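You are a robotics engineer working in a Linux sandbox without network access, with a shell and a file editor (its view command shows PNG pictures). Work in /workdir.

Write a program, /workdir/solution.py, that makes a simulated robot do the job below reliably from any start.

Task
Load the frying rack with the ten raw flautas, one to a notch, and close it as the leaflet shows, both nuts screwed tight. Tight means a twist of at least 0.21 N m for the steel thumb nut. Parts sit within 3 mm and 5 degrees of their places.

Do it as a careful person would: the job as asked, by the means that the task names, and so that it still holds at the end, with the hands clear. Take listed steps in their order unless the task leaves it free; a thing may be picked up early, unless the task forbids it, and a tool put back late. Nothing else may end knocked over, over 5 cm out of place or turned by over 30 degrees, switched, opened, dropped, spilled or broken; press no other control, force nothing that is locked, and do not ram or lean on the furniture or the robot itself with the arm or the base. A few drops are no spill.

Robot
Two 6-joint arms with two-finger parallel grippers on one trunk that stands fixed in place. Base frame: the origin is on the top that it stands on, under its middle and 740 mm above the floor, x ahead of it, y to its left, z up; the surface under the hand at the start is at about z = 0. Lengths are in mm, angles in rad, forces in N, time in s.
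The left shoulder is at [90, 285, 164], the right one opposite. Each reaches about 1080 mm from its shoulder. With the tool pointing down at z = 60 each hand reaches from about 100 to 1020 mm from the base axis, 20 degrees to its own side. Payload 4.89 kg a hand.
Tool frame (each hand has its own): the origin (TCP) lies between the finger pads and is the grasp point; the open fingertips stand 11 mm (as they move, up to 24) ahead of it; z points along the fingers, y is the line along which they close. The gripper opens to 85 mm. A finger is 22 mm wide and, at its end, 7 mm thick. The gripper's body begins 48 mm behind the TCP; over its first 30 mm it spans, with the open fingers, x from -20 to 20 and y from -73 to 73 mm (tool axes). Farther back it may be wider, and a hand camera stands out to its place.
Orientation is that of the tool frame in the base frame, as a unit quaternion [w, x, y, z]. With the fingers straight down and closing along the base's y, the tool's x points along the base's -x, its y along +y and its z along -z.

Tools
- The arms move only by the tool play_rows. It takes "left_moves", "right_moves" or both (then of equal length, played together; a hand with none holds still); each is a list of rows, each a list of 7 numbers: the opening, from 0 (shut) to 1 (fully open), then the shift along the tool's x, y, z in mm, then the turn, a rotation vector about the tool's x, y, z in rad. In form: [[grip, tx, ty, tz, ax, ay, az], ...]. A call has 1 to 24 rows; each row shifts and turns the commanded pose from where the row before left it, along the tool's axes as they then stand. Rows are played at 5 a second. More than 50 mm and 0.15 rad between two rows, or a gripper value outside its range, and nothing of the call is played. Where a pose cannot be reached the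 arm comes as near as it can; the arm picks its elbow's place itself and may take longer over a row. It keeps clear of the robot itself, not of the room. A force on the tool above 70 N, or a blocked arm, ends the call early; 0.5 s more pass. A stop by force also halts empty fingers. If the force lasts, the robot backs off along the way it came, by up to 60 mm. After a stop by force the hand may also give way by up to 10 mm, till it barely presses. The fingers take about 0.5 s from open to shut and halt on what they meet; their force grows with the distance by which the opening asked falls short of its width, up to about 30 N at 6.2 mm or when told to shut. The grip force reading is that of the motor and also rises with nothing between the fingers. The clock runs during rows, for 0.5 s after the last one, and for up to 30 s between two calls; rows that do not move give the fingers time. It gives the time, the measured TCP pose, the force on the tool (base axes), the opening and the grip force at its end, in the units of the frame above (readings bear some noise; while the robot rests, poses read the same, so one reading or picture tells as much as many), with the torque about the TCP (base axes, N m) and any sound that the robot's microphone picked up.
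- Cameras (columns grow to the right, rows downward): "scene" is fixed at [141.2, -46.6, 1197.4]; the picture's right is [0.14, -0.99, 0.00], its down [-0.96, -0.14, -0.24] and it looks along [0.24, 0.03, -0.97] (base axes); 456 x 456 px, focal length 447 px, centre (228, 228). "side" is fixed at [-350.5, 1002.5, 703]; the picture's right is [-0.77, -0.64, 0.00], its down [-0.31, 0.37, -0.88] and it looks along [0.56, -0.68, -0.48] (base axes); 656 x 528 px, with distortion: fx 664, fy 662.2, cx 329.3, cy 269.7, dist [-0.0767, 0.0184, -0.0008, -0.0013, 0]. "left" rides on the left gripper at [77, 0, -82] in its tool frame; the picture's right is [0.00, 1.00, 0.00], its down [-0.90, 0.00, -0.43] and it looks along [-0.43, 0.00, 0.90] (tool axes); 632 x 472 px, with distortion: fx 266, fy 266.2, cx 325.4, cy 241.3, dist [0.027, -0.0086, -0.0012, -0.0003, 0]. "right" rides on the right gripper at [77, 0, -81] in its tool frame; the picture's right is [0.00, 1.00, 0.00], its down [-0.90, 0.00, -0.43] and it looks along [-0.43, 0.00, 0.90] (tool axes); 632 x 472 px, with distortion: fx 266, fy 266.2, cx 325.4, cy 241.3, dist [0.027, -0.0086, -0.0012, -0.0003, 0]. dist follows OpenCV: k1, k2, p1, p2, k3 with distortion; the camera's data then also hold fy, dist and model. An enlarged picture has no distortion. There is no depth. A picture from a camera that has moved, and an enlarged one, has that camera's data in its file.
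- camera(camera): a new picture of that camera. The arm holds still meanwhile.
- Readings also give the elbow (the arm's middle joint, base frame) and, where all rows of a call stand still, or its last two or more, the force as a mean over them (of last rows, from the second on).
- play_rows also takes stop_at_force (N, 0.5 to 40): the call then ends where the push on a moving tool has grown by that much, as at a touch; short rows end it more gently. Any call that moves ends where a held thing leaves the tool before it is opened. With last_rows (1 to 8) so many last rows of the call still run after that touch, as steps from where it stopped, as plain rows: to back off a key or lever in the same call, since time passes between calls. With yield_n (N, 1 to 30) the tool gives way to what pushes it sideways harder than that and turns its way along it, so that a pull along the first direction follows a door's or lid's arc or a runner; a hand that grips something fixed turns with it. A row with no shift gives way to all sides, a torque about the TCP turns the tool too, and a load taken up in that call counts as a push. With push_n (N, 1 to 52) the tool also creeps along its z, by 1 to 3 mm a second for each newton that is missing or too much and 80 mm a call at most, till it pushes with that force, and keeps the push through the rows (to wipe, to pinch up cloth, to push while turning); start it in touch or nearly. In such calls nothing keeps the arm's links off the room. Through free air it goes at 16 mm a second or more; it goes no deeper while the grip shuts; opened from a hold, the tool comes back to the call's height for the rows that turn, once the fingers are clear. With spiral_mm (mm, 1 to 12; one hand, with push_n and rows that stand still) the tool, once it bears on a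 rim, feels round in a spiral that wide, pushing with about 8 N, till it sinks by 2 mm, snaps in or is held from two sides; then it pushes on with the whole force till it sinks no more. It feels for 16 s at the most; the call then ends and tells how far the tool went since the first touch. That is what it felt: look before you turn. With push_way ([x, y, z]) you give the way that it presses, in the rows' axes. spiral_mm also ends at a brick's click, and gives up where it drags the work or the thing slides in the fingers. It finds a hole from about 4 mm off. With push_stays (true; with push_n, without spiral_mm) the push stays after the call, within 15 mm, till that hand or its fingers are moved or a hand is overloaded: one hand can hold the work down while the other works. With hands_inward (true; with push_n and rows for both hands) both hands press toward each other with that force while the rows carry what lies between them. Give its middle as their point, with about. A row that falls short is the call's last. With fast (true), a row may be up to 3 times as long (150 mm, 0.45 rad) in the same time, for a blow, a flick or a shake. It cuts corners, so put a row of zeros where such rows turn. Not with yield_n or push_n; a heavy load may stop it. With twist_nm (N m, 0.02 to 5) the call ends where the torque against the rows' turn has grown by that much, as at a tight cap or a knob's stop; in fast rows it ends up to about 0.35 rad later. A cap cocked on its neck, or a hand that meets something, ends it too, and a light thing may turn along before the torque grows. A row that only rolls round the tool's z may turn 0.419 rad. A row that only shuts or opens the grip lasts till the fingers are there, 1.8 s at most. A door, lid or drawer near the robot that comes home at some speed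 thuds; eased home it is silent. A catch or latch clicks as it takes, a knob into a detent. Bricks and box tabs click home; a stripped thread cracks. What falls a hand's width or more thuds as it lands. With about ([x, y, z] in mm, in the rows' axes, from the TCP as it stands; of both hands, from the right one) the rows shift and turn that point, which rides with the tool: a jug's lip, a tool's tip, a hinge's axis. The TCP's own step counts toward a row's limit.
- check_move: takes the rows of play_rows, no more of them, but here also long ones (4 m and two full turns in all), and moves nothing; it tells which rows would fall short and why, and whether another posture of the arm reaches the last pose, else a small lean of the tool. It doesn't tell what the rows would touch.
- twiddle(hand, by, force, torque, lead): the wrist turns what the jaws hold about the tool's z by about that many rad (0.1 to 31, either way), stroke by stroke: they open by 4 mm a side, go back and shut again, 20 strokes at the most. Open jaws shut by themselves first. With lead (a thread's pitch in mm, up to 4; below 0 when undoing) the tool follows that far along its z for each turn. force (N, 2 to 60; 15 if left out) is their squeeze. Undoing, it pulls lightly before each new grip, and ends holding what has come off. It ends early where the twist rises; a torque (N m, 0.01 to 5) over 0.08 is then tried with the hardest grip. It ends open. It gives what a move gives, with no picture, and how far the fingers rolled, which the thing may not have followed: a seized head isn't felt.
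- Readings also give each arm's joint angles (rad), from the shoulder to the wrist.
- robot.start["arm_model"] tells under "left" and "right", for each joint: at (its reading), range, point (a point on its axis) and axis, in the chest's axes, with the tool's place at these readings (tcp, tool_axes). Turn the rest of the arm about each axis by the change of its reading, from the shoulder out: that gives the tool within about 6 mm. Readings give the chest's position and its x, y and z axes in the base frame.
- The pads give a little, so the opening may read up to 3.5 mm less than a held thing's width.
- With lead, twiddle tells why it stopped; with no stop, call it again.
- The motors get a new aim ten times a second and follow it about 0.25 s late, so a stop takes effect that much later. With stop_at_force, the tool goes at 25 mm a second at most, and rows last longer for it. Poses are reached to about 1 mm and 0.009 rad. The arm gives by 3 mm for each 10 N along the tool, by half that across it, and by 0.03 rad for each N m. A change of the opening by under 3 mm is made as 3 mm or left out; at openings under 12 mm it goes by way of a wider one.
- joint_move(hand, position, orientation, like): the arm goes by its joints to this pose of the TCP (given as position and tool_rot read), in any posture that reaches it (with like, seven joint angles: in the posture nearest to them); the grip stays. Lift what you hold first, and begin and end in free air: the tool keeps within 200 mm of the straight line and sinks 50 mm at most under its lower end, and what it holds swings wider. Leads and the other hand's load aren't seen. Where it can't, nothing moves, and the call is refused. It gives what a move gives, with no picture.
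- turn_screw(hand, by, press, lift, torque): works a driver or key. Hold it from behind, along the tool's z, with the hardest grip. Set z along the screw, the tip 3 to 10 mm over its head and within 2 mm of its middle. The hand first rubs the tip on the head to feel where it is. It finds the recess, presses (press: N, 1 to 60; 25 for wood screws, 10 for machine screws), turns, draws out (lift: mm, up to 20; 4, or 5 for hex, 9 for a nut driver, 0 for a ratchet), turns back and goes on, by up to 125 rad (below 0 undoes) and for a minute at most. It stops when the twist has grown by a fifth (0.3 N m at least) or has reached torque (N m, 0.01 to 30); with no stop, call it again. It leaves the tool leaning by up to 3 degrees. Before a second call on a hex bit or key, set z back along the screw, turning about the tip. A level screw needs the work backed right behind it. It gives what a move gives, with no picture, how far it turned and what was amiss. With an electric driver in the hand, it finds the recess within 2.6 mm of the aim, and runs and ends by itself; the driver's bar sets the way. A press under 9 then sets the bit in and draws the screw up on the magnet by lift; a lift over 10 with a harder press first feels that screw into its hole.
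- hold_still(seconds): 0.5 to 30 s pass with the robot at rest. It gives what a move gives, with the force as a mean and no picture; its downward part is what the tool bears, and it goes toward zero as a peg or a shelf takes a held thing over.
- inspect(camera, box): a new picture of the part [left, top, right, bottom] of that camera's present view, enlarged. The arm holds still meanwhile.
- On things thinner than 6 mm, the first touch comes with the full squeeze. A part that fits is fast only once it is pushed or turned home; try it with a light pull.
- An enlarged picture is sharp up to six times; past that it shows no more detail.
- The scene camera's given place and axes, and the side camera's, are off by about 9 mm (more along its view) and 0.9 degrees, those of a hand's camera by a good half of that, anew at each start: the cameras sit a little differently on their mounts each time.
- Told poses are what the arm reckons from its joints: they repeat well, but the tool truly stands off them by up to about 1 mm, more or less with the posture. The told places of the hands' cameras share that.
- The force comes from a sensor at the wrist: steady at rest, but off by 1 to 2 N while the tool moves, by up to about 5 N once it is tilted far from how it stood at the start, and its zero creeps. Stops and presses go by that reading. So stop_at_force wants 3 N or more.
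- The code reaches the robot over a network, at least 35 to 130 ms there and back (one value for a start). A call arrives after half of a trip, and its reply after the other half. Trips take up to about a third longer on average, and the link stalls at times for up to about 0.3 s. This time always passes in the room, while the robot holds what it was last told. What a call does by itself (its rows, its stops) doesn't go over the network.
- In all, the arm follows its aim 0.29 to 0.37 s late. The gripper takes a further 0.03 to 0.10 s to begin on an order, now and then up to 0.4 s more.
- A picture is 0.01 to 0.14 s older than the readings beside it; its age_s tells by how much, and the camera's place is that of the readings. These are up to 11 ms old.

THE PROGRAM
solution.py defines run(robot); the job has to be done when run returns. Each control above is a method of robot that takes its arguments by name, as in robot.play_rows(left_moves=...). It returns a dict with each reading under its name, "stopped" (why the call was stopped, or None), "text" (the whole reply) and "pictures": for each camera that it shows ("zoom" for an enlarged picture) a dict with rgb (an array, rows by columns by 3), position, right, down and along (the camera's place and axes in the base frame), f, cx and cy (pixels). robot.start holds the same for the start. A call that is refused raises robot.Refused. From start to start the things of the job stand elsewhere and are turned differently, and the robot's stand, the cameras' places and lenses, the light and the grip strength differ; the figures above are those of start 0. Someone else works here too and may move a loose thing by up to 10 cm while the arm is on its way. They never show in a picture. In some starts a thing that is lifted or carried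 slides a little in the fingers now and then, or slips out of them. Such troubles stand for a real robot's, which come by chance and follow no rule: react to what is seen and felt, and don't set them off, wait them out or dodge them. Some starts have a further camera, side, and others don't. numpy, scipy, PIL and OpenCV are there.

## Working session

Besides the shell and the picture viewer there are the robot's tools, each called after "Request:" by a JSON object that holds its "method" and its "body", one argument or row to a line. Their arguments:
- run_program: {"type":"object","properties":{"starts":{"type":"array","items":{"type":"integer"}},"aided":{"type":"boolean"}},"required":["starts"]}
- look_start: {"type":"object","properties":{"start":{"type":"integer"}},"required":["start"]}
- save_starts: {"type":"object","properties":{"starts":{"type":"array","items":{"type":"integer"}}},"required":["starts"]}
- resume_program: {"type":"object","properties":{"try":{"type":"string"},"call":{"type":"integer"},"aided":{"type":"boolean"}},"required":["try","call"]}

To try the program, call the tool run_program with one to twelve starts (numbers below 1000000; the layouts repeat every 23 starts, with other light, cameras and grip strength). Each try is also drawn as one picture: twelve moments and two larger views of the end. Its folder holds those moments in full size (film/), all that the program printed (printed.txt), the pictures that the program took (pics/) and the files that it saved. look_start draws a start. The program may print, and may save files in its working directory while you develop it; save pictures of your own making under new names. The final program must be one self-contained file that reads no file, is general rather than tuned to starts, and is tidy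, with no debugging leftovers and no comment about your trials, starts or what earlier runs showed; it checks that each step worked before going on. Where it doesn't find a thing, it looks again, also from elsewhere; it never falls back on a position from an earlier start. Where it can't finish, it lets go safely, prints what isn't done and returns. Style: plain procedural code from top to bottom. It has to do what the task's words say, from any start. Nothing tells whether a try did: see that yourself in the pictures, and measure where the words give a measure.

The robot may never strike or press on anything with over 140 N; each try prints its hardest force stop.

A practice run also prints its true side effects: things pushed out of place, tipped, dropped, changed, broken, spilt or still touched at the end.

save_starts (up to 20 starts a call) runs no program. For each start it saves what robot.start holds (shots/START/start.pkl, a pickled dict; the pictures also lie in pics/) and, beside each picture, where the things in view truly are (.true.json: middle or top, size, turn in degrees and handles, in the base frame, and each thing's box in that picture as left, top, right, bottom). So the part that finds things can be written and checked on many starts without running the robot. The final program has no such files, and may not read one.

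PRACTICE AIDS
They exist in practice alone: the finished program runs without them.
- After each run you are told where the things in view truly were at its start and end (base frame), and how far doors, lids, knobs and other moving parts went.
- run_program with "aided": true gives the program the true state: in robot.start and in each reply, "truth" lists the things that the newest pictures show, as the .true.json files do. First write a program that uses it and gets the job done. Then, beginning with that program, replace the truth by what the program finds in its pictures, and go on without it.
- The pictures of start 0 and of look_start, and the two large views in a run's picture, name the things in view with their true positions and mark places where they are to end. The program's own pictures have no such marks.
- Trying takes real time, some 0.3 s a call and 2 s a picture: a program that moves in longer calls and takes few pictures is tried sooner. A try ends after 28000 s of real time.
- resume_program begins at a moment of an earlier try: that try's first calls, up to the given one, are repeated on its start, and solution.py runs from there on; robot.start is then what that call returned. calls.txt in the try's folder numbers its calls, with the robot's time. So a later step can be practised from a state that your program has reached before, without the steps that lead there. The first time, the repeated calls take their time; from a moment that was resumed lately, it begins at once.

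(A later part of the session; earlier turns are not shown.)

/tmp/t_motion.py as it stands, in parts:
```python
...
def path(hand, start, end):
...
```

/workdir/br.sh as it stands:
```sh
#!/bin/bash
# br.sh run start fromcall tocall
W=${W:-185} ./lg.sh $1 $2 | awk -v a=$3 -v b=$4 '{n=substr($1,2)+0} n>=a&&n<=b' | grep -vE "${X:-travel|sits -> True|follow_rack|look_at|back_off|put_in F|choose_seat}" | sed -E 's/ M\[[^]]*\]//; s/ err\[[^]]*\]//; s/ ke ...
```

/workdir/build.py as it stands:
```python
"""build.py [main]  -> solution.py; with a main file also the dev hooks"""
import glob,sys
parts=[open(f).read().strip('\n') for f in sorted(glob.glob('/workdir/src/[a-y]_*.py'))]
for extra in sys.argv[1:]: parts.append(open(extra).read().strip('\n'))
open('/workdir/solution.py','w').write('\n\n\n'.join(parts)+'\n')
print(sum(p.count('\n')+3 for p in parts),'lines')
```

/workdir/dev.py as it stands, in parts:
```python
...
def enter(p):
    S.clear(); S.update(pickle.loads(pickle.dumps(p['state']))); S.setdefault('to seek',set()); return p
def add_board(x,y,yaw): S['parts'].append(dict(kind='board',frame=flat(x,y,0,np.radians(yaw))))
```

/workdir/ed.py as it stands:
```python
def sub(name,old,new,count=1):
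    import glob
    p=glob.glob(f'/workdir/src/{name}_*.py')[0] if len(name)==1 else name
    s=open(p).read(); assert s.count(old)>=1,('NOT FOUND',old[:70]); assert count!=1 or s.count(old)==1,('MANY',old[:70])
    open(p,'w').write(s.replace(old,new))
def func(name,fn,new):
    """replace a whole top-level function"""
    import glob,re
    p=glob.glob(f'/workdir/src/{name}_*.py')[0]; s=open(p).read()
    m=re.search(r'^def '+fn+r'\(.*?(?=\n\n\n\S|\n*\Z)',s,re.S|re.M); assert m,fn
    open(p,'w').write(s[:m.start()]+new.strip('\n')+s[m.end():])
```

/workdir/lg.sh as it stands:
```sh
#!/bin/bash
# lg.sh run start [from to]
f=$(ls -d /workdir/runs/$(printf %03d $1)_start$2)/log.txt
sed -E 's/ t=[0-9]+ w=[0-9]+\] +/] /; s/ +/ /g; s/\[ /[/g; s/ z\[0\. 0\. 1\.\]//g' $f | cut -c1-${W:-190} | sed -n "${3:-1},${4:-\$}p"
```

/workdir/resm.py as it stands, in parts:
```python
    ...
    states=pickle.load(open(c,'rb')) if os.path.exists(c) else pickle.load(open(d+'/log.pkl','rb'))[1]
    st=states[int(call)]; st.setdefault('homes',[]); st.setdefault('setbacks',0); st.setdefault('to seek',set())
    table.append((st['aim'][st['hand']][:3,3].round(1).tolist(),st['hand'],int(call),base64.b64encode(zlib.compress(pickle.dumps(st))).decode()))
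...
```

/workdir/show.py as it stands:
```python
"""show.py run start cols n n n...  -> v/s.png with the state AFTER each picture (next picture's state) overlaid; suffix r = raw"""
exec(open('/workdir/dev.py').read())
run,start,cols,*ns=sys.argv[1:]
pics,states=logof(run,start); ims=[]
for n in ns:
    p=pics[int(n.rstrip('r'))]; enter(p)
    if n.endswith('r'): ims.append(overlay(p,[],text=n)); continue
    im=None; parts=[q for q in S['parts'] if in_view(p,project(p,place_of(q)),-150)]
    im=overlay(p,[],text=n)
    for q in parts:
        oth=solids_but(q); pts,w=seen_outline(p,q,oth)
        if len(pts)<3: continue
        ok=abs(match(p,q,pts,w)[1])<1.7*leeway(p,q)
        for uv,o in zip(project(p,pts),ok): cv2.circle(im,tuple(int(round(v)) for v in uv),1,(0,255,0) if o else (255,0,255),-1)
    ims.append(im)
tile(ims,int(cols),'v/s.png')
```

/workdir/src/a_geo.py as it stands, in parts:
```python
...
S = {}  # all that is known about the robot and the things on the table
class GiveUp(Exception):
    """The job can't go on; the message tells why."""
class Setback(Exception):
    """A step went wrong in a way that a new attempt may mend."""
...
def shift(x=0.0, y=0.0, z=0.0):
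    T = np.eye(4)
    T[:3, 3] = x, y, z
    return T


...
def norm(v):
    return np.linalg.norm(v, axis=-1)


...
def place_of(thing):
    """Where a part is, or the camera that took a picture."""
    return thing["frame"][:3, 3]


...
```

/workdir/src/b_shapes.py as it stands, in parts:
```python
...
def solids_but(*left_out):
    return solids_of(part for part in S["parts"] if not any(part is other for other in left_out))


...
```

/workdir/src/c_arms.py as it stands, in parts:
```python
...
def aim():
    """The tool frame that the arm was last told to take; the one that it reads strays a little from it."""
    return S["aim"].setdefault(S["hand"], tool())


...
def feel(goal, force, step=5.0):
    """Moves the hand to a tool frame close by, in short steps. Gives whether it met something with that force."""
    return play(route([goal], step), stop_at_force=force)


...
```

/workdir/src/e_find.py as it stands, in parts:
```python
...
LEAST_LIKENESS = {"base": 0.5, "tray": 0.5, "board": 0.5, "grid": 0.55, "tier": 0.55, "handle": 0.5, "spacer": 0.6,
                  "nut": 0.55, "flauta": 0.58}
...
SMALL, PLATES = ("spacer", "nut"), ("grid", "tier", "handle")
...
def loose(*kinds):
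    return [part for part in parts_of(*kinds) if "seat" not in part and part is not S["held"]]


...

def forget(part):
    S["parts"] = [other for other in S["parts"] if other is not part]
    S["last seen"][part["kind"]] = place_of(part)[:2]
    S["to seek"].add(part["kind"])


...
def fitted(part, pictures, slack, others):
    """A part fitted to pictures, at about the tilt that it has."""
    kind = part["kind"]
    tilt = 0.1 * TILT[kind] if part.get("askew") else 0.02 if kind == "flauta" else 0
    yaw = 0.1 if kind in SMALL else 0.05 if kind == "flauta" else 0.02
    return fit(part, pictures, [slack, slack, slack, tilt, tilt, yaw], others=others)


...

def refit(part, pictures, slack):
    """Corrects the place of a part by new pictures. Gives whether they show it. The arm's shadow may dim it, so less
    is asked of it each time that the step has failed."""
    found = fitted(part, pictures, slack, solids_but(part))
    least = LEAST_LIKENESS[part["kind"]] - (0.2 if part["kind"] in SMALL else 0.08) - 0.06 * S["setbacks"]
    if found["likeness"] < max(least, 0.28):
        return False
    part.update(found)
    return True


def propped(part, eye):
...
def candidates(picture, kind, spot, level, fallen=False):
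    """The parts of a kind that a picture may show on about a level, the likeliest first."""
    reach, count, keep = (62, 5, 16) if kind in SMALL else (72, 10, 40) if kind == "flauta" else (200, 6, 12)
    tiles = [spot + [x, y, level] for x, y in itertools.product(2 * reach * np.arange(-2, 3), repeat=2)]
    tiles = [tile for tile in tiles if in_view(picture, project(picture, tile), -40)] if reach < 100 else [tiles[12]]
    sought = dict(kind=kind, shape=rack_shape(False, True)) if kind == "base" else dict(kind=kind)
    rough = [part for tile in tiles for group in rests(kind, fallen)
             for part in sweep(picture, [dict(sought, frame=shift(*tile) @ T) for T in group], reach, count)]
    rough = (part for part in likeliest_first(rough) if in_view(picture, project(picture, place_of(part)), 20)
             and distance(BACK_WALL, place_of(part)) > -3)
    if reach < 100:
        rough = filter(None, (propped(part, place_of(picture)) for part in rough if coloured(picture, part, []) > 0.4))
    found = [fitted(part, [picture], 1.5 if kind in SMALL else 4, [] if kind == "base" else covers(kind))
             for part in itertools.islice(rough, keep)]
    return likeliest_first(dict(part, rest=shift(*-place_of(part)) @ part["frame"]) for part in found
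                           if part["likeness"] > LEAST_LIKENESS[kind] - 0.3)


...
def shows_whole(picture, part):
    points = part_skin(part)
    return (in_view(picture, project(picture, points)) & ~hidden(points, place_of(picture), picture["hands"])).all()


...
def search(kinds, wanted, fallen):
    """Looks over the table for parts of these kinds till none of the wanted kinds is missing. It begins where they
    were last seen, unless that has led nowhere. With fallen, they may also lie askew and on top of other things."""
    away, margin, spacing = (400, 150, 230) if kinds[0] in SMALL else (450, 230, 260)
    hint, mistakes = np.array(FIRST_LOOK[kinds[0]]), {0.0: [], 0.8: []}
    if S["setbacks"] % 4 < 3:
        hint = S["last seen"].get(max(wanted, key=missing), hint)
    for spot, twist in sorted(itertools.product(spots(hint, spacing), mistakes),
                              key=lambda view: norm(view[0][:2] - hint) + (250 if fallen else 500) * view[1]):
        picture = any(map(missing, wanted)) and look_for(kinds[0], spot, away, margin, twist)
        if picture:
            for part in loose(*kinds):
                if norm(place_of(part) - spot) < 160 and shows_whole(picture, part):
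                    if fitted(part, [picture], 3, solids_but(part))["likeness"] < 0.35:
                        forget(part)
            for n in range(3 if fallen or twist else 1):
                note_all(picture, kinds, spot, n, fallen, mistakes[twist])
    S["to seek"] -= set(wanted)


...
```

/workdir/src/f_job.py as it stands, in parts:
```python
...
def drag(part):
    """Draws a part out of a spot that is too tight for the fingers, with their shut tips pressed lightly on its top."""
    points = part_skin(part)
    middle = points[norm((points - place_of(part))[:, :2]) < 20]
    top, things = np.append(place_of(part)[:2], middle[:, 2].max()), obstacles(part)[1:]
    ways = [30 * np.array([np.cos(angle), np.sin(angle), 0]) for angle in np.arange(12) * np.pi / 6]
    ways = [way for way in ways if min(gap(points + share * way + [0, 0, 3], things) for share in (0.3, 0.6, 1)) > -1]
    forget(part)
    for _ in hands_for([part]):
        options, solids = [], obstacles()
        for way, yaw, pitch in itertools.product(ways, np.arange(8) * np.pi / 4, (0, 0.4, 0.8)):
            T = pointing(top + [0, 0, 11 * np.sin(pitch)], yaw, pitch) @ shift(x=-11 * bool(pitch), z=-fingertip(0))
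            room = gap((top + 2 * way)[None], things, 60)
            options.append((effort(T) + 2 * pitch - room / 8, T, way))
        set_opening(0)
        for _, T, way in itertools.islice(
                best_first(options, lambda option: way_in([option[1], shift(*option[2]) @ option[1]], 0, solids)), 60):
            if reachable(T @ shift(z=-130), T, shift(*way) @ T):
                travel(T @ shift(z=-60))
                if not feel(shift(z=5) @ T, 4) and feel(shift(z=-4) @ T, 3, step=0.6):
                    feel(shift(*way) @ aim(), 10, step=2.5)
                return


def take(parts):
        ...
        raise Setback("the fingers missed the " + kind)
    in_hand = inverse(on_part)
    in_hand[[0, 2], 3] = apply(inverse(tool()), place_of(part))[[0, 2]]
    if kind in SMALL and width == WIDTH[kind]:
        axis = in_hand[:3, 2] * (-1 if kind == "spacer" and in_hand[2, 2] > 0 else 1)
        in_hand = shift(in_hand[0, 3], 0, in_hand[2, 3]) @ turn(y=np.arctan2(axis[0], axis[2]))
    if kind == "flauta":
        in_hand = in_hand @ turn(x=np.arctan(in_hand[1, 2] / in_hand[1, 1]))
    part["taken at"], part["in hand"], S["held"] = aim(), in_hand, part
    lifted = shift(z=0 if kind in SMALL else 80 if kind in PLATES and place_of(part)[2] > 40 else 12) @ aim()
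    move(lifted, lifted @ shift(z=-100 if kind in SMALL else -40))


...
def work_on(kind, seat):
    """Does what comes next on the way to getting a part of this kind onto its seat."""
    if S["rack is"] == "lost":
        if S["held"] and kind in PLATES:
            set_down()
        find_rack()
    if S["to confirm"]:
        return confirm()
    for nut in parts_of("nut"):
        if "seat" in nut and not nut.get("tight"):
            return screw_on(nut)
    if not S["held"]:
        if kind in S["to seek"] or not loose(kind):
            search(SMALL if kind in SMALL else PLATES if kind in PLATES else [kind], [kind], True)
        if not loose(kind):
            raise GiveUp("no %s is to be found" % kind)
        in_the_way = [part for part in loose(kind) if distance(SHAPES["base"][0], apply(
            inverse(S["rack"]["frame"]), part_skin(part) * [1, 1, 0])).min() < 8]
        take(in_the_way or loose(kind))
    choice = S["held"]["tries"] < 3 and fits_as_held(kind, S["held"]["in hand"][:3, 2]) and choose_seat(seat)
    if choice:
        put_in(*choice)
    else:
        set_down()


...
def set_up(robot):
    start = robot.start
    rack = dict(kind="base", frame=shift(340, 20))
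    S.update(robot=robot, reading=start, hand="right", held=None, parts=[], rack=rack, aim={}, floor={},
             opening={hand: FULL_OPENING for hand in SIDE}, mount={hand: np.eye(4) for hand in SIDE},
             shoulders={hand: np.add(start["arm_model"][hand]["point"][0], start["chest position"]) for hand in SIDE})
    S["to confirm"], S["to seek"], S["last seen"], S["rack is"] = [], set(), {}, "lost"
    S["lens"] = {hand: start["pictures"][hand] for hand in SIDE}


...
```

View /workdir/v/s.png

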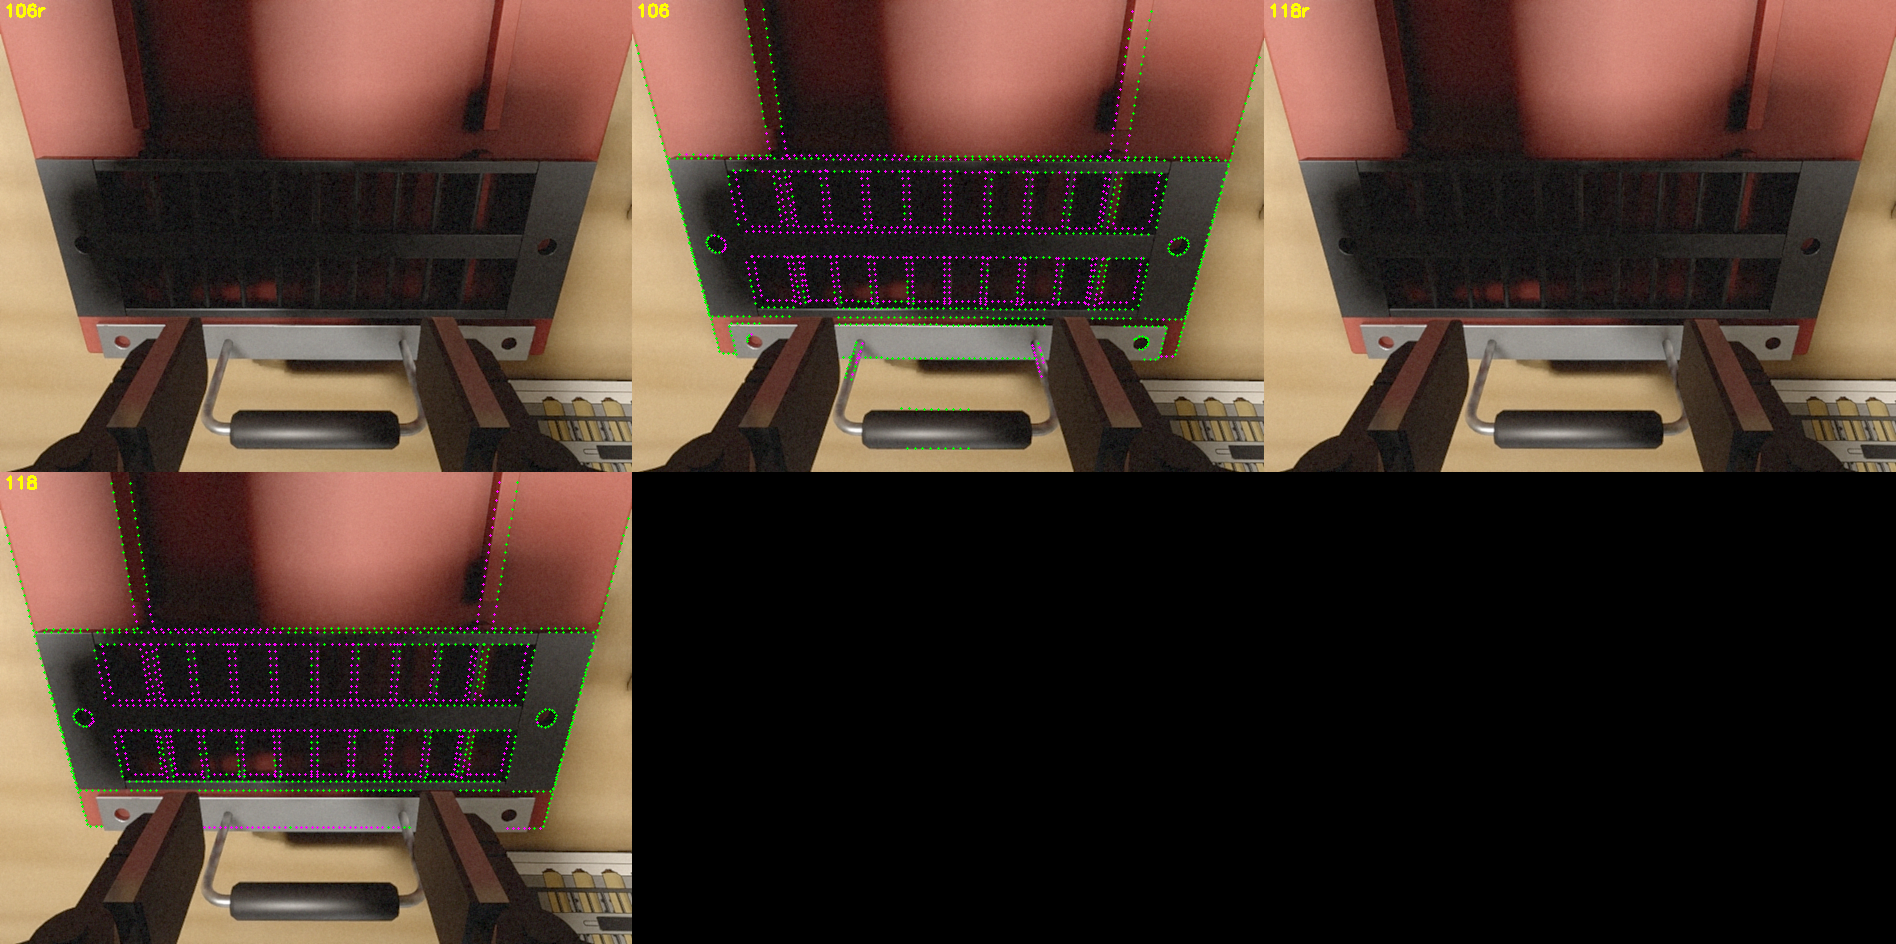

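```bash
cd /workdir && X="sits -> True|follow_rack|choose_seat" W=170 ./br.sh 41 212 720 760 | head -50; sed -n '738,742p' runs/041_start212/calls.txt | cut -c1-300; echo; X="travel|sits -> True|follow_rack|choose_seat" W=170 ./br.sh 41 213 540 700 | head -100
```

```text
[721] STOP stopped in row 8 (right hand): the held thing left the tool; the commanded pose is now the measured one [321. -383.2 174.8] [0.3 -0.6 0.2]
[721] SOUND heard thud
[721] travel raised Setback the nut left the fingers
[721] put_in raised Setback the nut left the fingers
[721] back_off
[721] forget nut[320.8 -383.2 154.4] yaw-15.7 L0.77
[723] ==== FILL nut [122. 0. 108.5]
[726] travel -> T[372.8 -378.5 307.4] yaw0.14 lean[-0.04 0.25]
[727] look_at -> pic136 [320.8 -383.19 0. ]
[727] candidates -> nut 0: [314. -414. 14.]0.91 [314. -415. 7.]0.59 [316. -413. 14.]0.31
[730] travel -> T[364.8 -479.6 119.7] yaw-0.88 lean[0.4 0.33]
[731] look_at -> pic137 [314.05 -414.4 13.81]
[731] candidates -> nut -0.1936571547993342: [315. -414. 14.]0.91 [315. -414. 12.]0.48 [316. -415. 16.]0.36
[731] candidates -> nut 29.806342845200668: [315. -414. 14.]0.91 [315. -414. 12.]0.47 [316. -415. 16.]0.35
[731] note nut[314.1 -414.4 13.8] yaw0.0 L0.91 -> True ['nut[314.8 -414.3 12.8] yaw-0.2 z[-0.01 0.01 1. ] L0.61', 'nut[314.8 -414.2 12.7] yaw-0.2 z[-0.02 -0.01 1. ] L0.58
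[732] set_opening -> 42 None at [364.4 -479.6 119.4] F[-0.4 -2.4 1.2] w41.9 g0.0
[733] choose_grip -> right [nut[314.2 -414.4 12.4] yaw-0.3 z[0.07 0.02 1. ] L0.69, T[314.2 -414.4 32.7] yaw-1.57 lean[-0. 0.], 27]
[735] travel -> T[314.2 -414.4 162.7] yaw-1.57 lean[-0. 0.]
[736] refit -> True [pic138] nut[314.6 -414.6 13.6] yaw-0.3 z[0.01 -0. 1. ] L0.92
[737] feel -> False at [310.7 -416.6 79.7] F[0.5 -0.5 0.5] w41.9 g0.0
[738] refit -> True [pic138, pic139] nut[314.9 -414.2 15.1] yaw-0.2 z[-0. -0.01 1. ] L0.67
[740] feel raised Setback the arm can't get where it was sent
[740] back_off
[742] ==== FILL nut [122. 0. 108.5]
[743] choose_grip -> right [nut[314.9 -414.2 15.1] yaw-0.2 z[-0. -0.01 1. ] L0.67, T[314.9 -414.2 35.4] yaw-1.57 lean[-0. 0.], 27]
[745] travel -> T[314.9 -414.2 165.4] yaw-1.57 lean[-0. 0.]
[746] refit -> True [pic140] nut[314.7 -414.8 13.8] yaw-0.2 z[0. -0.01 1. ] L0.93
[747] feel -> False at [314.9 -414.2 78.5] F[0.1 -0.9 1. ] w41.9 g0.0
[748] refit -> True [pic140, pic141] nut[314.8 -414.8 14.2] yaw-0.1 z[-0. -0.01 1. ] L0.85
[750] feel -> False at [314.7 -414.4 34.6] F[0.4 -0.3 0.4] w41.9 g0.1
[751] set_opening -> 0 None at [314.7 -414.4 34.7] F[-0.2 -0.4 0.4] w27.2 g20.8
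[753] put_in F[122. 0. 108.5] 0
[756] travel -> T[386.5 -58.3 191.9] yaw1.36 lean[0.01 -0. ]
[757] look_in_hand -> True pic142 [-0.44 0.16 20.63] rot[-11. 0. -1000.]
[758] feel -> False at [387.7 -57.5 162.2] F[-0.1 -0.3 0. ] w27.2 g21.1
[759] look_in_hand -> True pic143 [-0.46 0.24 20.72] rot[-13. 0. -1000.]
738 1329.3 s inspect
739 1330.7 s play_rows
740 1333.5 s play_rows
741 1333.6 s check_move
742 1335.6 s play_rows

[540] feel -> True at [221.9 163.1 89.2] F[0.9 0.9 -0.4] w20.3 g38.1
[540] slide_down -> height 1.4
[541] set_opening -> 30 None at [221.9 163.1 89.2] F[0.8 1.1 -0.5] w29.6 g0.1
[542] ==== FILL spacer [122. 0. 66.5]
[543] ==== FILL spacer [122. 0. 66.5]
[544] set_opening -> 38 None at [221.2 163.4 188.1] F[1.1 1. -1.5] w37.6 g0.1
[545] choose_grip -> right [spacer[386. -77.1 14.9] yaw0.2 L0.91, T[386. -77.1 41.7] yaw1.31 lean[0. -0.], 22]
[548] refit -> False [pic98] spacer[386. -77.1 14.9] yaw0.2 L0.91
[548] forget spacer[386. -77.1 14.9] yaw0.2 L0.91
[548] back_off
[550] ==== FILL spacer [122. 0. 66.5]
[554] look_at -> pic99 [386.04 -77.13 0. ]
[554] candidates -> spacer 0: [327. -19. 14.]0.89 [327. -19. 14.]0.89 [327. -19. 14.]0.89 [327. -19. 14.]0.88 [400. 4. 19.]0.32
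[558] look_at -> pic100 [326.63 -18.6 13.74]
[558] candidates -> spacer -0.2579872938112153: [326. -18. 14.]0.95 [329. -15. 10.]0.42
[558] candidates -> spacer 29.742012706188785: [326. -18. 14.]0.95
[558] note spacer[326.6 -18.6 13.7] yaw0.0 L0.89 -> True ['spacer[327.2 -19. 15.7] yaw0.3 z[-0.03 0.03 1. ] L0.73', 'spacer[327.7 -16.9 15.5] yaw-0.0 z[-0.06 -0.12 0.99] 
[559] choose_grip -> right [spacer[326.6 -18.4 14.8] yaw0.1 L0.81, T[326.6 -18.4 41.6] yaw1.05 lean[0. -0.], 22]
[562] refit -> True [pic101] spacer[326.8 -18.2 13.9] yaw0.1 L0.96
[563] feel -> False at [326.4 -18.5 85.4] F[-0.3 -0.2 0.1] w37.6 g0.0
[564] refit -> True [pic101, pic102] spacer[326.9 -18.2 13.9] yaw0.1 L0.92
[566] feel -> False at [326.8 -18. 41. ] F[-0.4 -0.1 -0.1] w37.6 g0.0
[567] set_opening -> 0 None at [326.8 -18. 41. ] F[-0.2 -0.9 0.2] w20.3 g38.0
[569] put_in F[122. 0. 66.5] 0
[571] STOP stopped in row 7 (right hand): the held thing left the tool; the commanded pose is now the measured one [419.3 47.2 199.7] [-0.3 -0.3 -0.6]
[571] SOUND heard thud
[571] put_in raised Setback the spacer left the fingers
[571] back_off
[571] ==== FILL grid [0. 0. 81.5]
[572] sits -> False spacer L0.09 [-0.39 3.48 0.25]
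[576] look_at -> pic104 [419.48 47.21 66.73]
[576] sits -> False spacer L0.15 [0.28 -1.5 -0.27]
[580] look_at -> pic105 [419.48 47.21 66.73]
[580] sits -> False spacer L0.13 [-4.35 6.16 3.91]
[580] forget spacer[412.4 48.7 70.6] yaw45.7 L0.92
[580] back_off
[580] ==== FILL spacer [122. 0. 66.5]
[584] look_at -> pic106 [190. -330. 0.]
[584] candidates -> spacer 0: [42. -333. 12.]0.40 [71. -356. 11.]0.38 [226. -373. 37.]0.30
[588] look_at -> pic107 [225.67 -372.37 38.08]
[588] candidates -> spacer 24.07600217274942: 
[588] candidates -> spacer 54.07600217274942: 
[588] note spacer[225.7 -372.4 38.1] yaw-156.6 z[0. 0.98 -0.17] L0.61 -> False ['spacer[227.9 -372.9 35. ] yaw-22.7 z[0. 0.99 -0.17] L0.07', 'spacer[225.8 -373.8 36.3] ya
[592] look_at -> pic108 [42.4 -333.12 11.75]
[592] candidates -> spacer -2.2455360805054454: [6. -357. 11.]0.34
[592] candidates -> spacer 27.754463919494555: [5. -359. 10.]0.39
[592] note spacer[42.4 -333.1 11.8] yaw-171.7 z[-0.12 0.99 -0.01] L0.60 -> False ['spacer[37.5 -333.1 -1.3] yaw-20.8 z[-0.2 0.96 -0.2 ] L0.12', 'spacer[40.3 -326.6 8.4] y
[592] candidates -> spacer 55: [110. -379. 11.]0.35
[596] look_at -> pic109 [190. -330. 0.]
[596] candidates -> spacer 0: [93. -397. 12.]0.31
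[596] candidates -> spacer 55: [14. -408. 11.]0.33
[600] look_at -> pic110 [190. -560. 0.]
[600] candidates -> spacer 0: [136. -566. 11.]0.48
[604] look_at -> pic111 [136.37 -565.85 10.19]
[604] candidates -> spacer -3.8062869528893692: 
[604] candidates -> spacer 26.19371304711063: 
[604] note spacer[136.4 -565.9 10.2] yaw89.1 z[0.02 1. 0. ] L0.48 -> False ['spacer[136.8 -565.9 13.9] yaw-0.7 z[0.02 1. 0. ] L0.02', 'spacer[142.8 -565.9 17.7] yaw2.2 z[
[604] candidates -> spacer 55: [137. -566. 11.]0.50 [144. -566. 11.]0.41
[609] look_at -> pic112 [190. -100. 0.]
[609] candidates -> spacer 0: 
[609] candidates -> spacer 55: 
[613] look_at -> pic113 [390.1 -445. 0. ]
[613] candidates -> spacer 0: 
[613] candidates -> spacer 55: [490. -382. 23.]0.49 [446. -302. 23.]0.38
[617] look_at -> pic114 [445.92 -302.66 23.98]
[617] candidates -> spacer 9.983927636610105: [449. -271. 18.]0.41
[617] candidates -> spacer 39.983927636610105: 
[621] look_at -> pic115 [445.92 -302.66 23.98]
[621] candidates -> spacer 9.983927636610105: 
[621] candidates -> spacer 39.983927636610105: 
[625] look_at -> pic116 [445.92 -302.66 23.98]
[625] candidates -> spacer 9.983927636610105: [436. -317. 31.]0.52 [436. -347. 37.]0.33
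[625] candidates -> spacer 39.983927636610105: [440. -322. 26.]0.36 [436. -347. 37.]0.33
[625] note spacer[445.9 -302.7 24. ] yaw69.2 z[1. -0.02 0.08] L0.53 -> False ['spacer[448.8 -314.9 18. ] yaw-71.9 z[1. -0.01 0.07] L0.09', 'spacer[456.2 -311.7 19.6] yaw3
[629] look_at -> pic117 [490.51 -381.73 23.37]
[629] candidates -> spacer 9.367318204626201: [487. -380. 23.]0.43 [497. -380. 23.]0.41
[629] candidates -> spacer 39.3673182046262: [489. -380. 22.]0.48
[629] look_at -> None [490.51 -381.73 23.37]
[633] look_at -> pic118 [490.51 -381.73 23.37]
[633] candidates -> spacer 9.367318204626201: [452. -378. 37.]0.33
[633] candidates -> spacer 39.3673182046262: 
[633] note spacer[490.5 -381.7 23.4] yaw89.6 z[0.01 1. 0. ] L0.49 -> False ['spacer[490.7 -378.4 24. ] yaw1.9 z[0. 1. 0.01] L0.26', 'spacer[491.1 -377.4 24.1] yaw17.3 z[0
[637] look_at -> pic119 [390.1 -215. 0. ]
[637] candidates -> spacer 0: [409. -148. 36.]0.34
[637] candidates -> spacer 55: [401. -306. 37.]0.34 [443. -326. 37.]0.31
[641] look_at -> pic120 [480. -330. 0.]
[641] candidates -> spacer 0: [456. -349. 37.]0.41 [493. -347. 19.]0.39 [448. -349. 37.]0.31
[641] candidates -> spacer 55: [486. -349. 23.]0.44 [456. -351. 35.]0.41 [404. -349. 37.]0.35 [548. -120. 11.]0.31
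[645] look_at -> pic121 [390.1 -580. 0. ]
[645] candidates -> spacer 0: 
[645] candidates -> spacer 55: 
[649] look_at -> pic122 [480. -560. 0.]
[649] candidates -> spacer 0: [493. -385. 19.]0.47
[649] candidates -> spacer 55: [493. -386. 19.]0.44
[653] look_at -> pic123 [480. -100. 0.]
[653] candidates -> spacer 0: [394. 28. 76.]0.42 [382. 10. 17.]0.33
[657] look_at -> pic124 [391.46 29.11 75.42]
[657] candidates -> spacer 61.41656367630594: 
[657] candidates -> spacer 91.41656367630594: 
[657] note spacer[391.5 29.1 75.4] yaw0.8 z[-0.25 0.13 0.96] L0.86 -> True ['spacer[388.9 32.6 65.6] yaw1.2 z[-0.28 0.15 0.95] L0.83', 'spacer[388.9 32.6 65.6] yaw1.6 z[-
```

```bash
cd /workdir && X="travel|sits -> True|follow_rack|choose_seat" W=170 ./br.sh 41 213 657 730 | head -60; python3 show.py 41 213 2 123r 124r 125r 126r
```

```text
[657] look_at -> pic124 [391.46 29.11 75.42]
[657] candidates -> spacer 61.41656367630594: 
[657] candidates -> spacer 91.41656367630594: 
[657] note spacer[391.5 29.1 75.4] yaw0.8 z[-0.25 0.13 0.96] L0.86 -> True ['spacer[388.9 32.6 65.6] yaw1.2 z[-0.28 0.15 0.95] L0.83', 'spacer[388.9 32.6 65.6] yaw1.6 z[-
[659] choose_grip -> left None
[659] drag spacer[388.9 32.6 65.6] yaw1.2 z[-0.28 0.15 0.95] L0.83
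[659] forget spacer[388.9 32.6 65.6] yaw1.2 z[-0.28 0.15 0.95] L0.83
[660] set_opening -> 0 None at [429.7 -479.8 329.8] F[-0.1 0.2 -0.5] w0.0 g30.6
[664] feel -> False at [388.4 32.5 111.7] F[-0.2 -0.2 0.1] w0.0 g30.8
[665] feel -> True at [388.6 32.6 107.1] F[0.1 -0.8 0. ] w0.0 g30.7
[666] feel -> False at [404.2 7.1 106.9] F[-0.1 0.1 -0.6] w0.0 g30.4
[666] back_off
[668] ==== FILL spacer [122. 0. 66.5]
[672] look_at -> pic125 [388.89 32.58 0. ]
[672] candidates -> spacer 0: [391. -103. 35.]0.34 [384. 35. 87.]0.31
[676] look_at -> pic126 [388.34 32.62 75.3 ]
[676] candidates -> spacer 61.29686833572275: 
[676] candidates -> spacer 91.29686833572275: [386. 35. 71.]0.34
[676] note spacer[388.3 32.6 75.3] yaw1.2 z[-0.23 0.12 0.97] L0.65 -> True ['spacer[388.4 32.3 65.3] yaw1.2 z[-0.25 0.14 0.96] L0.74', 'spacer[388.5 32.4 65.4] yaw1.3 z[-
[677] set_opening -> 27.5 None at [477.9 41.2 169.8] F[0.6 0.4 -1.3] w27.9 g0.1
[678] choose_grip -> right [spacer[388.4 32.3 65.3] yaw1.2 z[-0.25 0.14 0.96] L0.74, T[393. 20.4 92.8] yaw-0.89 lean[0.65 0.35], 22]
[681] refit -> True [pic127] spacer[388.3 32.2 65.5] yaw0.9 z[-0.24 0.14 0.96] L0.87
[682] feel -> False at [406.9 -6.2 126.4] F[1.9 1.6 -0.7] w27.9 g0.0
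[683] refit -> True [pic127, pic128] spacer[388.4 32.2 65.8] yaw1.0 z[-0.24 0.14 0.96] L0.85
[685] feel -> False at [393.2 19.9 93.4] F[2.1 1.5 -0.9] w27.9 g0.0
[686] set_opening -> 0 None at [393.3 19.9 93.5] F[2.3 1.5 -0.4] w22.0 g38.0
[688] put_in F[122. 0. 66.5] 0
[691] look_in_hand -> True pic129 [-7.39 0.04 31.6 ] rot[704. -0. -710.]
[692] feel -> False at [429.7 33.9 169.8] F[1.8 2.1 -1.4] w22.0 g37.7
[693] look_in_hand -> True pic130 [-7.18 0.06 31.7 ] rot[700. -0. -714.]
[695] feel -> True at [430.1 33.3 160.3] F[2.1 2. -0.5] w22.0 g37.9
[696] rub False at [429.9 33.2 159.9] F[3. 1. 2.] w22.0 g37.7 [0.74 -0.34 1.18]
[697] rub False at [429.2 33.7 158.9] F[2.1 2. -1.9] w22.0 g38.4 [0.04 0.16 0.18]
[698] feel -> False at [429.2 33.9 157.7] F[2.1 2. -1.6] w22.0 g37.7
[699] feel -> False at [429.1 33.6 154.6] F[2.1 2.1 -1.3] w22.0 g37.8
[700] feel -> False at [429.8 33.6 135.5] F[1.8 2. -1.8] w22.0 g37.8
[701] feel -> True at [429.6 33.4 132.7] F[1.8 2.1 0. ] w22.0 g37.9
[702] rub False at [429.4 33.5 131.2] F[2. 2. -1.5] w22.0 g37.5 [0.21 -0.07 0.04]
[703] feel -> False at [429.4 33.5 131.3] F[1.7 2.1 -1.5] w22.0 g37.3
[704] feel -> False at [429.3 33.5 127.6] F[1.9 2. -1.6] w22.0 g38.2
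[705] feel -> False at [429.7 33.7 97.6] F[1.8 2.1 -1.5] w22.0 g38.0
[706] feel -> True at [429.5 33.9 94.4] F[1.7 2.3 0.5] w22.0 g38.0
[706] slide_down -> height -0.1
[707] set_opening -> 30 None at [430.3 33.3 94.3] F[2.2 1.9 -0.9] w30.0 g0.0
[708] ==== FILL grid [0. 0. 81.5]
[709] ==== FILL grid [0. 0. 81.5]
[710] set_opening -> 54.4 None at [429.5 33.8 194.4] F[1.7 2. -1.4] w54.7 g0.0
[711] choose_grip -> right [grid[420.4 -244.7 18.7] yaw90.0 L0.84, T[397.9 -244.7 36.6] yaw-0.00 lean[-0. -0.], 44.40]
[714] refit -> True [pic132] grid[420.1 -244.8 19.6] yaw89.9 L0.64
[715] feel -> False at [398. -244.9 82.3] F[0.3 0.2 -0.2] w54.7 g0.0
[716] refit -> True [pic132, pic133] grid[420.2 -244.9 19.5] yaw89.9 L0.63
[718] feel -> False at [397.8 -245. 38.4] F[-0.2 0.1 0.6] w54.7 g0.0
[719] set_opening -> 0 None at [397.5 -245. 37.6] F[-0.3 -0.6 -0.1] w44.8 g37.5
[721] put_in F[0. 0. 81.5] 0
[724] look_in_hand -> True pic134 [-22.3 0.05 18.08] rot[-1. -6. -1000.]
[725] feel -> False at [302.7 86.6 144.4] F[0. -0.1 -3.3] w44.8 g37.6
[726] look_in_hand -> True pic135 [-22.17 0.04 18.09] rot[-6. -7. -1000.]
[728] feel -> False at [302.5 87.5 133.4] F[0.2 -0.3 -3.3] w44.8 g37.7
[729] feel -> False at [302.4 87.4 130.3] F[0.2 0. -3.4] w44.8 g37.3
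[730] feel -> False at [302.4 87.4 127.4] F[0.1 0.1 -3.4] w44.8 g37.0
```

View /workdir/v/s.png

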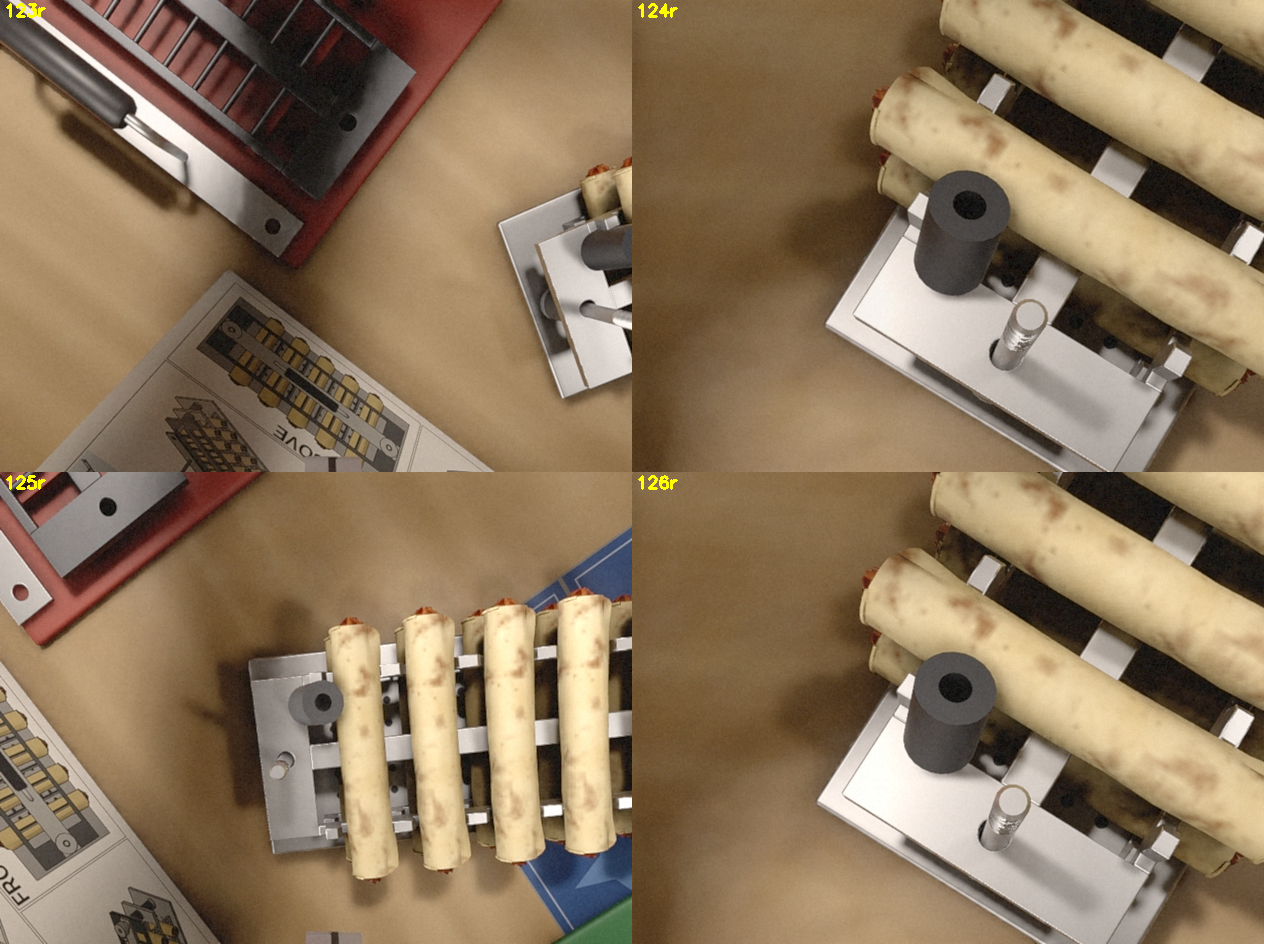

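```bash
cd /workdir && grep -n "LEAST_LIKENESS" src/*.py | cut -c1-170 && cat > /tmp/e6.py <<'EOF'
import sys,re; sys.path.insert(0,'/workdir')
from ed import *
for f in ('e_find','f_job'):
    p=f'/workdir/src/{f}.py'; s=open(p).read()
    s=s.replace('LEAST_LIKENESS[part["kind"]]','least_likeness(part["kind"])').replace('LEAST_LIKENESS[kind]','least_likeness(kind)')
    open(p,'w').write(s)
sub('e','''def forget(part):''','''def least_likeness(kind):
    """How well a part has to show; less is asked after each search for its kind that has found none."""
    return LEAST_LIKENESS[kind] - 0.06 * S["not found"].count(kind)


def forget(part):''')
func('e','refit','''
def refit(part, pictures, slack):
    """Corrects the place of a part by new pictures. Gives whether they show it. The arm's shadow may dim it, so less
    is asked of it each time that it has had to be sought anew."""
    found = fitted(part, pictures, slack, solids_but(part))
    least = least_likeness(part["kind"]) - (0.2 if part["kind"] in SMALL else 0.08) - 0.07 * S["searches"]
    if found["likeness"] < max(least, 0.28):
        return False
    part.update(found)
    return True
''')
sub('e','''    if S["setbacks"] % 4 < 3:
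''','''    if S["searches"] % 3:
''')
sub('e','''            for part in loose(*kinds):
                if norm(place_of(part) - spot) < 160 and shows_whole(picture, part):
                    if fitted(part, [picture], 3, solids_but(part))["likeness"] < 0.35:
''','''            whole = dict(picture, known=())
            for part in loose(*kinds):
                if norm(place_of(part) - spot) < 160 and shows_whole(picture, part):
                    if fitted(part, [whole], 3, solids_but(part))["likeness"] < 0.35:
''')
sub('f','''            search(SMALL if kind in SMALL else PLATES if kind in PLATES else [kind], [kind], True)
        if not loose(kind):
            raise GiveUp("no %s is to be found" % kind)
''','''            S["searches"] += 1
            search(SMALL if kind in SMALL else PLATES if kind in PLATES else [kind], [kind], True)
        if not loose(kind):
            S["not found"].append(kind)
            raise (GiveUp if S["not found"].count(kind) > 2 else Setback)("no %s is to be found" % kind)
''')
sub('f','''    part["taken at"], part["in hand"], S["held"] = aim(), in_hand, part
''','''    part["taken at"], part["in hand"], S["held"], S["searches"] = aim(), in_hand, part, 0
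''')
sub('f','''    S["to confirm"], S["to seek"], S["last seen"], S["rack is"] = [], set(), {}, "lost"
''','''    S.update({"to confirm": [], "to seek": set(), "last seen": {}, "not found": [], "searches": 0, "rack is": "lost"})
''')
sub('f','''feel(shift(*way) @ aim(), 10, step=2.5)''','''feel(shift(*way[:2], -1) @ aim(), 10, step=2.5)''')
EOF
python3 /tmp/e6.py; awk 'length>120{print FILENAME":"FNR}' src/*.py
sed -i "s/S.setdefault('to seek',set()); return p/S.setdefault('to seek',set()); S.setdefault('not found',[]); S.setdefault('searches',0); return p/" dev.py; sed -i "s/st.setdefault('to seek',set())/st.setdefault('to seek',set()); st.setdefault('not found',[]); st.setdefault('searches',0)/" resm.py; grep -n -A22 "^def search" src/e_find.py
```

```text
src/e_find.py:3:LEAST_LIKENESS = {"base": 0.5, "tray": 0.5, "board": 0.5, "grid": 0.55, "tier": 0.55, "handle": 0.5, "spacer": 0.6,
src/e_find.py:123:    least = LEAST_LIKENESS[part["kind"]] - (0.2 if part["kind"] in SMALL else 0.08) - 0.06 * S["setbacks"]
src/e_find.py:168:                           if part["likeness"] > LEAST_LIKENESS[kind] - 0.3)
src/e_find.py:181:    return part["likeness"] > LEAST_LIKENESS[part["kind"]]
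src/e_find.py:222:            if best["likeness"] > LEAST_LIKENESS[kind] - 0.05:
src/e_find.py:233:    if fallen or part["likeness"] < LEAST_LIKENESS[part["kind"]] + 0.15 or not shows_whole(picture, part):
src/e_find.py:258:        if is_new(part) and part["likeness"] > LEAST_LIKENESS[part["kind"]] - 0.12 and not note(part, picture, True):
src/f_job.py:452:        if seen["likeness"] < LEAST_LIKENESS[kind] - 0.1:
src/f_job.py:475:    return (seen["likeness"] > LEAST_LIKENESS[part["kind"]] - 0.2 and along < 1.8 + 0.6 * part["placings"]
274:def search(kinds, wanted, fallen):
275-    """Looks over the table for parts of these kinds till none of the wanted kinds is missing. It begins where they
276-    were last seen, unless that has led nowhere. With fallen, they may also lie askew and on top of other things."""
277-    away, margin, spacing = (400, 150, 230) if kinds[0] in SMALL else (450, 230, 260)
278-    hint, mistakes = np.array(FIRST_LOOK[kinds[0]]), {0.0: [], 0.8: []}
279-    if S["searches"] % 3:
280-        hint = S["last seen"].get(max(wanted, key=missing), hint)
281-    for spot, twist in sorted(itertools.product(spots(hint, spacing), mistakes),
282-                              key=lambda view: norm(view[0][:2] - hint) + (250 if fallen else 500) * view[1]):
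283-        picture = any(map(missing, wanted)) and look_for(kinds[0], spot, away, margin, twist)
284-        if picture:
285-            whole = dict(picture, known=())
286-            for part in loose(*kinds):
287-                if norm(place_of(part) - spot) < 160 and shows_whole(picture, part):
288-                    if fitted(part, [whole], 3, solids_but(part))["likeness"] < 0.35:
289-                        forget(part)
290-            for n in range(3 if fallen or twist else 1):
291-                note_all(picture, kinds, spot, n, fallen, mistakes[twist])
292-    S["to seek"] -= set(wanted)
293-
294-
295-def find_under(parts, kind):
296-    """Looks for the tray or board on which these parts lie; the job can be done without it."""
```

```bash
cd /workdir && python3 - <<'EOF'
import sys; sys.path.insert(0,'/workdir')
from ed import *
sub('f','''            S["not found"].append(kind)
            raise (GiveUp if S["not found"].count(kind) > 2 else Setback)("no %s is to be found" % kind)
''','''            S["not found"].append(kind)
            if S["not found"].count(kind) > 2:
                raise GiveUp("no %s is to be found" % kind)
            raise Setback("no %s was seen" % kind)
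''')
EOF
cat meas.py | head -30; cat runs/041_start213/printed.txt | cut -c1-200; for s in 209 210 212 213 216 217 222 226; do echo "== $s"; ./lg.sh 41 $s | grep -E "twiddle|screw_on" | tail -4 | cut -c1-250; done
```

```text
import json,cv2,glob,numpy as np
from scipy.spatial.transform import Rotation as Rot
from scipy.optimize import least_squares
def load(run,n):
    d=glob.glob(f'/workdir/runs/{run}_*')[0]
    f=sorted(glob.glob(f'{d}/pics/{int(n):03d}_*.png'))[0]
    p=json.load(open(f[:-3]+'json')); p['rgb']=cv2.imread(f)[...,::-1].copy()
    for k in ('position','right','down','along'): p[k]=np.array(p[k])
    return p
def axes(p,c=np.zeros(6)):
    R=np.stack([p['right'],p['down'],p['along']],1); R=Rot.from_matrix(R).as_matrix()
    return p['position']+R@c[:3], R@Rot.from_rotvec(c[3:]).as_matrix()
def proj(p,X,c=np.zeros(6)):
    C,R=axes(p,c); Y=(np.asarray(X,float)-C)@R
    return Y[...,:2]/Y[...,2:]*p['f']+[p['cx'],p['cy']]
def back(p,uv,z,c=np.zeros(6)):
    C,R=axes(p,c); uv=np.asarray(uv,float)
    d=np.concatenate([(uv-[p['cx'],p['cy']])/p['f'],np.ones(uv.shape[:-1]+(1,))],-1)@R.T
    return C+d*((z-C[2])/d[...,2:])
def tri(obs,c):
    A=np.zeros((3,3));b=np.zeros(3);L=[]
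    for p,uv in obs:
        C,R=axes(p,c); d=R@np.array([(uv[0]-p['cx'])/p['f'],(uv[1]-p['cy'])/p['f'],1]); d/=np.linalg.norm(d)
        M=np.eye(3)-np.outer(d,d);A+=M;b+=M@C;L.append((M,C))
    X=np.linalg.solve(A,b); return X,max(np.linalg.norm(M@(X-C)) for M,C in L)
Trying again: the fingers missed the spacer
Trying again: the spacer isn't where it was
Trying again: the spacer left the fingers
Trying again: a spacer isn't on its seat
Trying again: the fingers had no room round a spacer
Trying again: the nut left the fingers
The rack is loaded and closed, and both nuts are tight.
== 209
[783] screw_on -> rise 3.6 stopped False tight None L0.85
[788] twiddle {'by': 25, 'force': 15, 'torque': 0.32, 'lead': np.float64(1.25)} {'stopped': 'the twist at the wrist rose to the torque asked for', 'fingers rolled': 18.483, 'strokes': 8} [39
[789] screw_on -> rise 0.0 stopped True tight None L0.89
[791] screw_on -> rise -0.1 stopped True tight True L0.85
== 210
[771] screw_on -> rise 0.0 stopped False tight None L0.88
[776] twiddle {'by': 25, 'force': 15, 'torque': 0.32, 'lead': np.float64(1.25)} {'stopped': 'the twist at the wrist rose to the torque asked for', 'fingers rolled': 1.03, 'strokes': 2} [378.
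[777] screw_on -> rise 0.0 stopped True tight None L0.88
[779] screw_on -> rise 0.0 stopped True tight True L0.87
== 212
[769] screw_on -> rise 3.3 stopped False tight None L0.86
[774] twiddle {'by': 25, 'force': 15, 'torque': 0.32, 'lead': np.float64(1.25)} {'stopped': 'the twist at the wrist rose to the torque asked for', 'fingers rolled': 18.483, 'strokes': 8} [38
[775] screw_on -> rise 0.5 stopped True tight None L0.89
[777] screw_on -> rise 0.3 stopped True tight True L0.87
== 213
[929] screw_on -> rise 0.6 stopped False tight None L0.90
[934] twiddle {'by': 25, 'force': 15, 'torque': 0.32, 'lead': np.float64(1.25)} {'stopped': 'the twist at the wrist rose to the torque asked for', 'fingers rolled': 3.718, 'strokes': 4} [420
[935] screw_on -> rise 0.4 stopped True tight None L0.90
[937] screw_on -> rise 0.1 stopped True tight True L0.86
== 216
[728] screw_on -> rise 3.3 stopped False tight None L0.81
[733] twiddle {'by': 25, 'force': 15, 'torque': 0.32, 'lead': np.float64(1.25)} {'stopped': 'the twist at the wrist rose to the torque asked for', 'fingers rolled': 18.117, 'strokes': 8} [42
[734] screw_on -> rise 0.0 stopped True tight None L0.89
[736] screw_on -> rise 0.4 stopped True tight True L0.88
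== 217
[638] screw_on -> rise 1.0 stopped False tight None L0.91
[643] twiddle {'by': 25, 'force': 15, 'torque': 0.32, 'lead': np.float64(1.25)} {'stopped': 'the twist at the wrist rose to the torque asked for', 'fingers rolled': 3.491, 'strokes': 4} [435
[644] screw_on -> rise 0.6 stopped True tight None L0.90
[646] screw_on -> rise 0.1 stopped True tight True L0.92
== 222
[726] screw_on -> rise 0.3 stopped False tight None L0.84
[731] twiddle {'by': 25, 'force': 15, 'torque': 0.32, 'lead': np.float64(1.25)} {'stopped': 'the twist at the wrist rose to the torque asked for', 'fingers rolled': 1.292, 'strokes': 3} [465
[732] screw_on -> rise 0.4 stopped True tight None L0.83
[734] screw_on -> rise 0.3 stopped True tight True L0.82
== 226
[895] screw_on -> rise 0.1 stopped False tight None L0.82
[900] twiddle {'by': 25, 'force': 15, 'torque': 0.32, 'lead': np.float64(1.25)} {'stopped': 'the twist at the wrist rose to the torque asked for', 'fingers rolled': 2.025, 'strokes': 3} [393
[901] screw_on -> rise 0.0 stopped True tight None L0.72
[903] screw_on -> rise -0.3 stopped True tight True L0.81
```

```bash
cd /workdir && rm -rf src_old10; cp -r src src_old10; python3 build.py hooks.py
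```

```text
1928 lines
```

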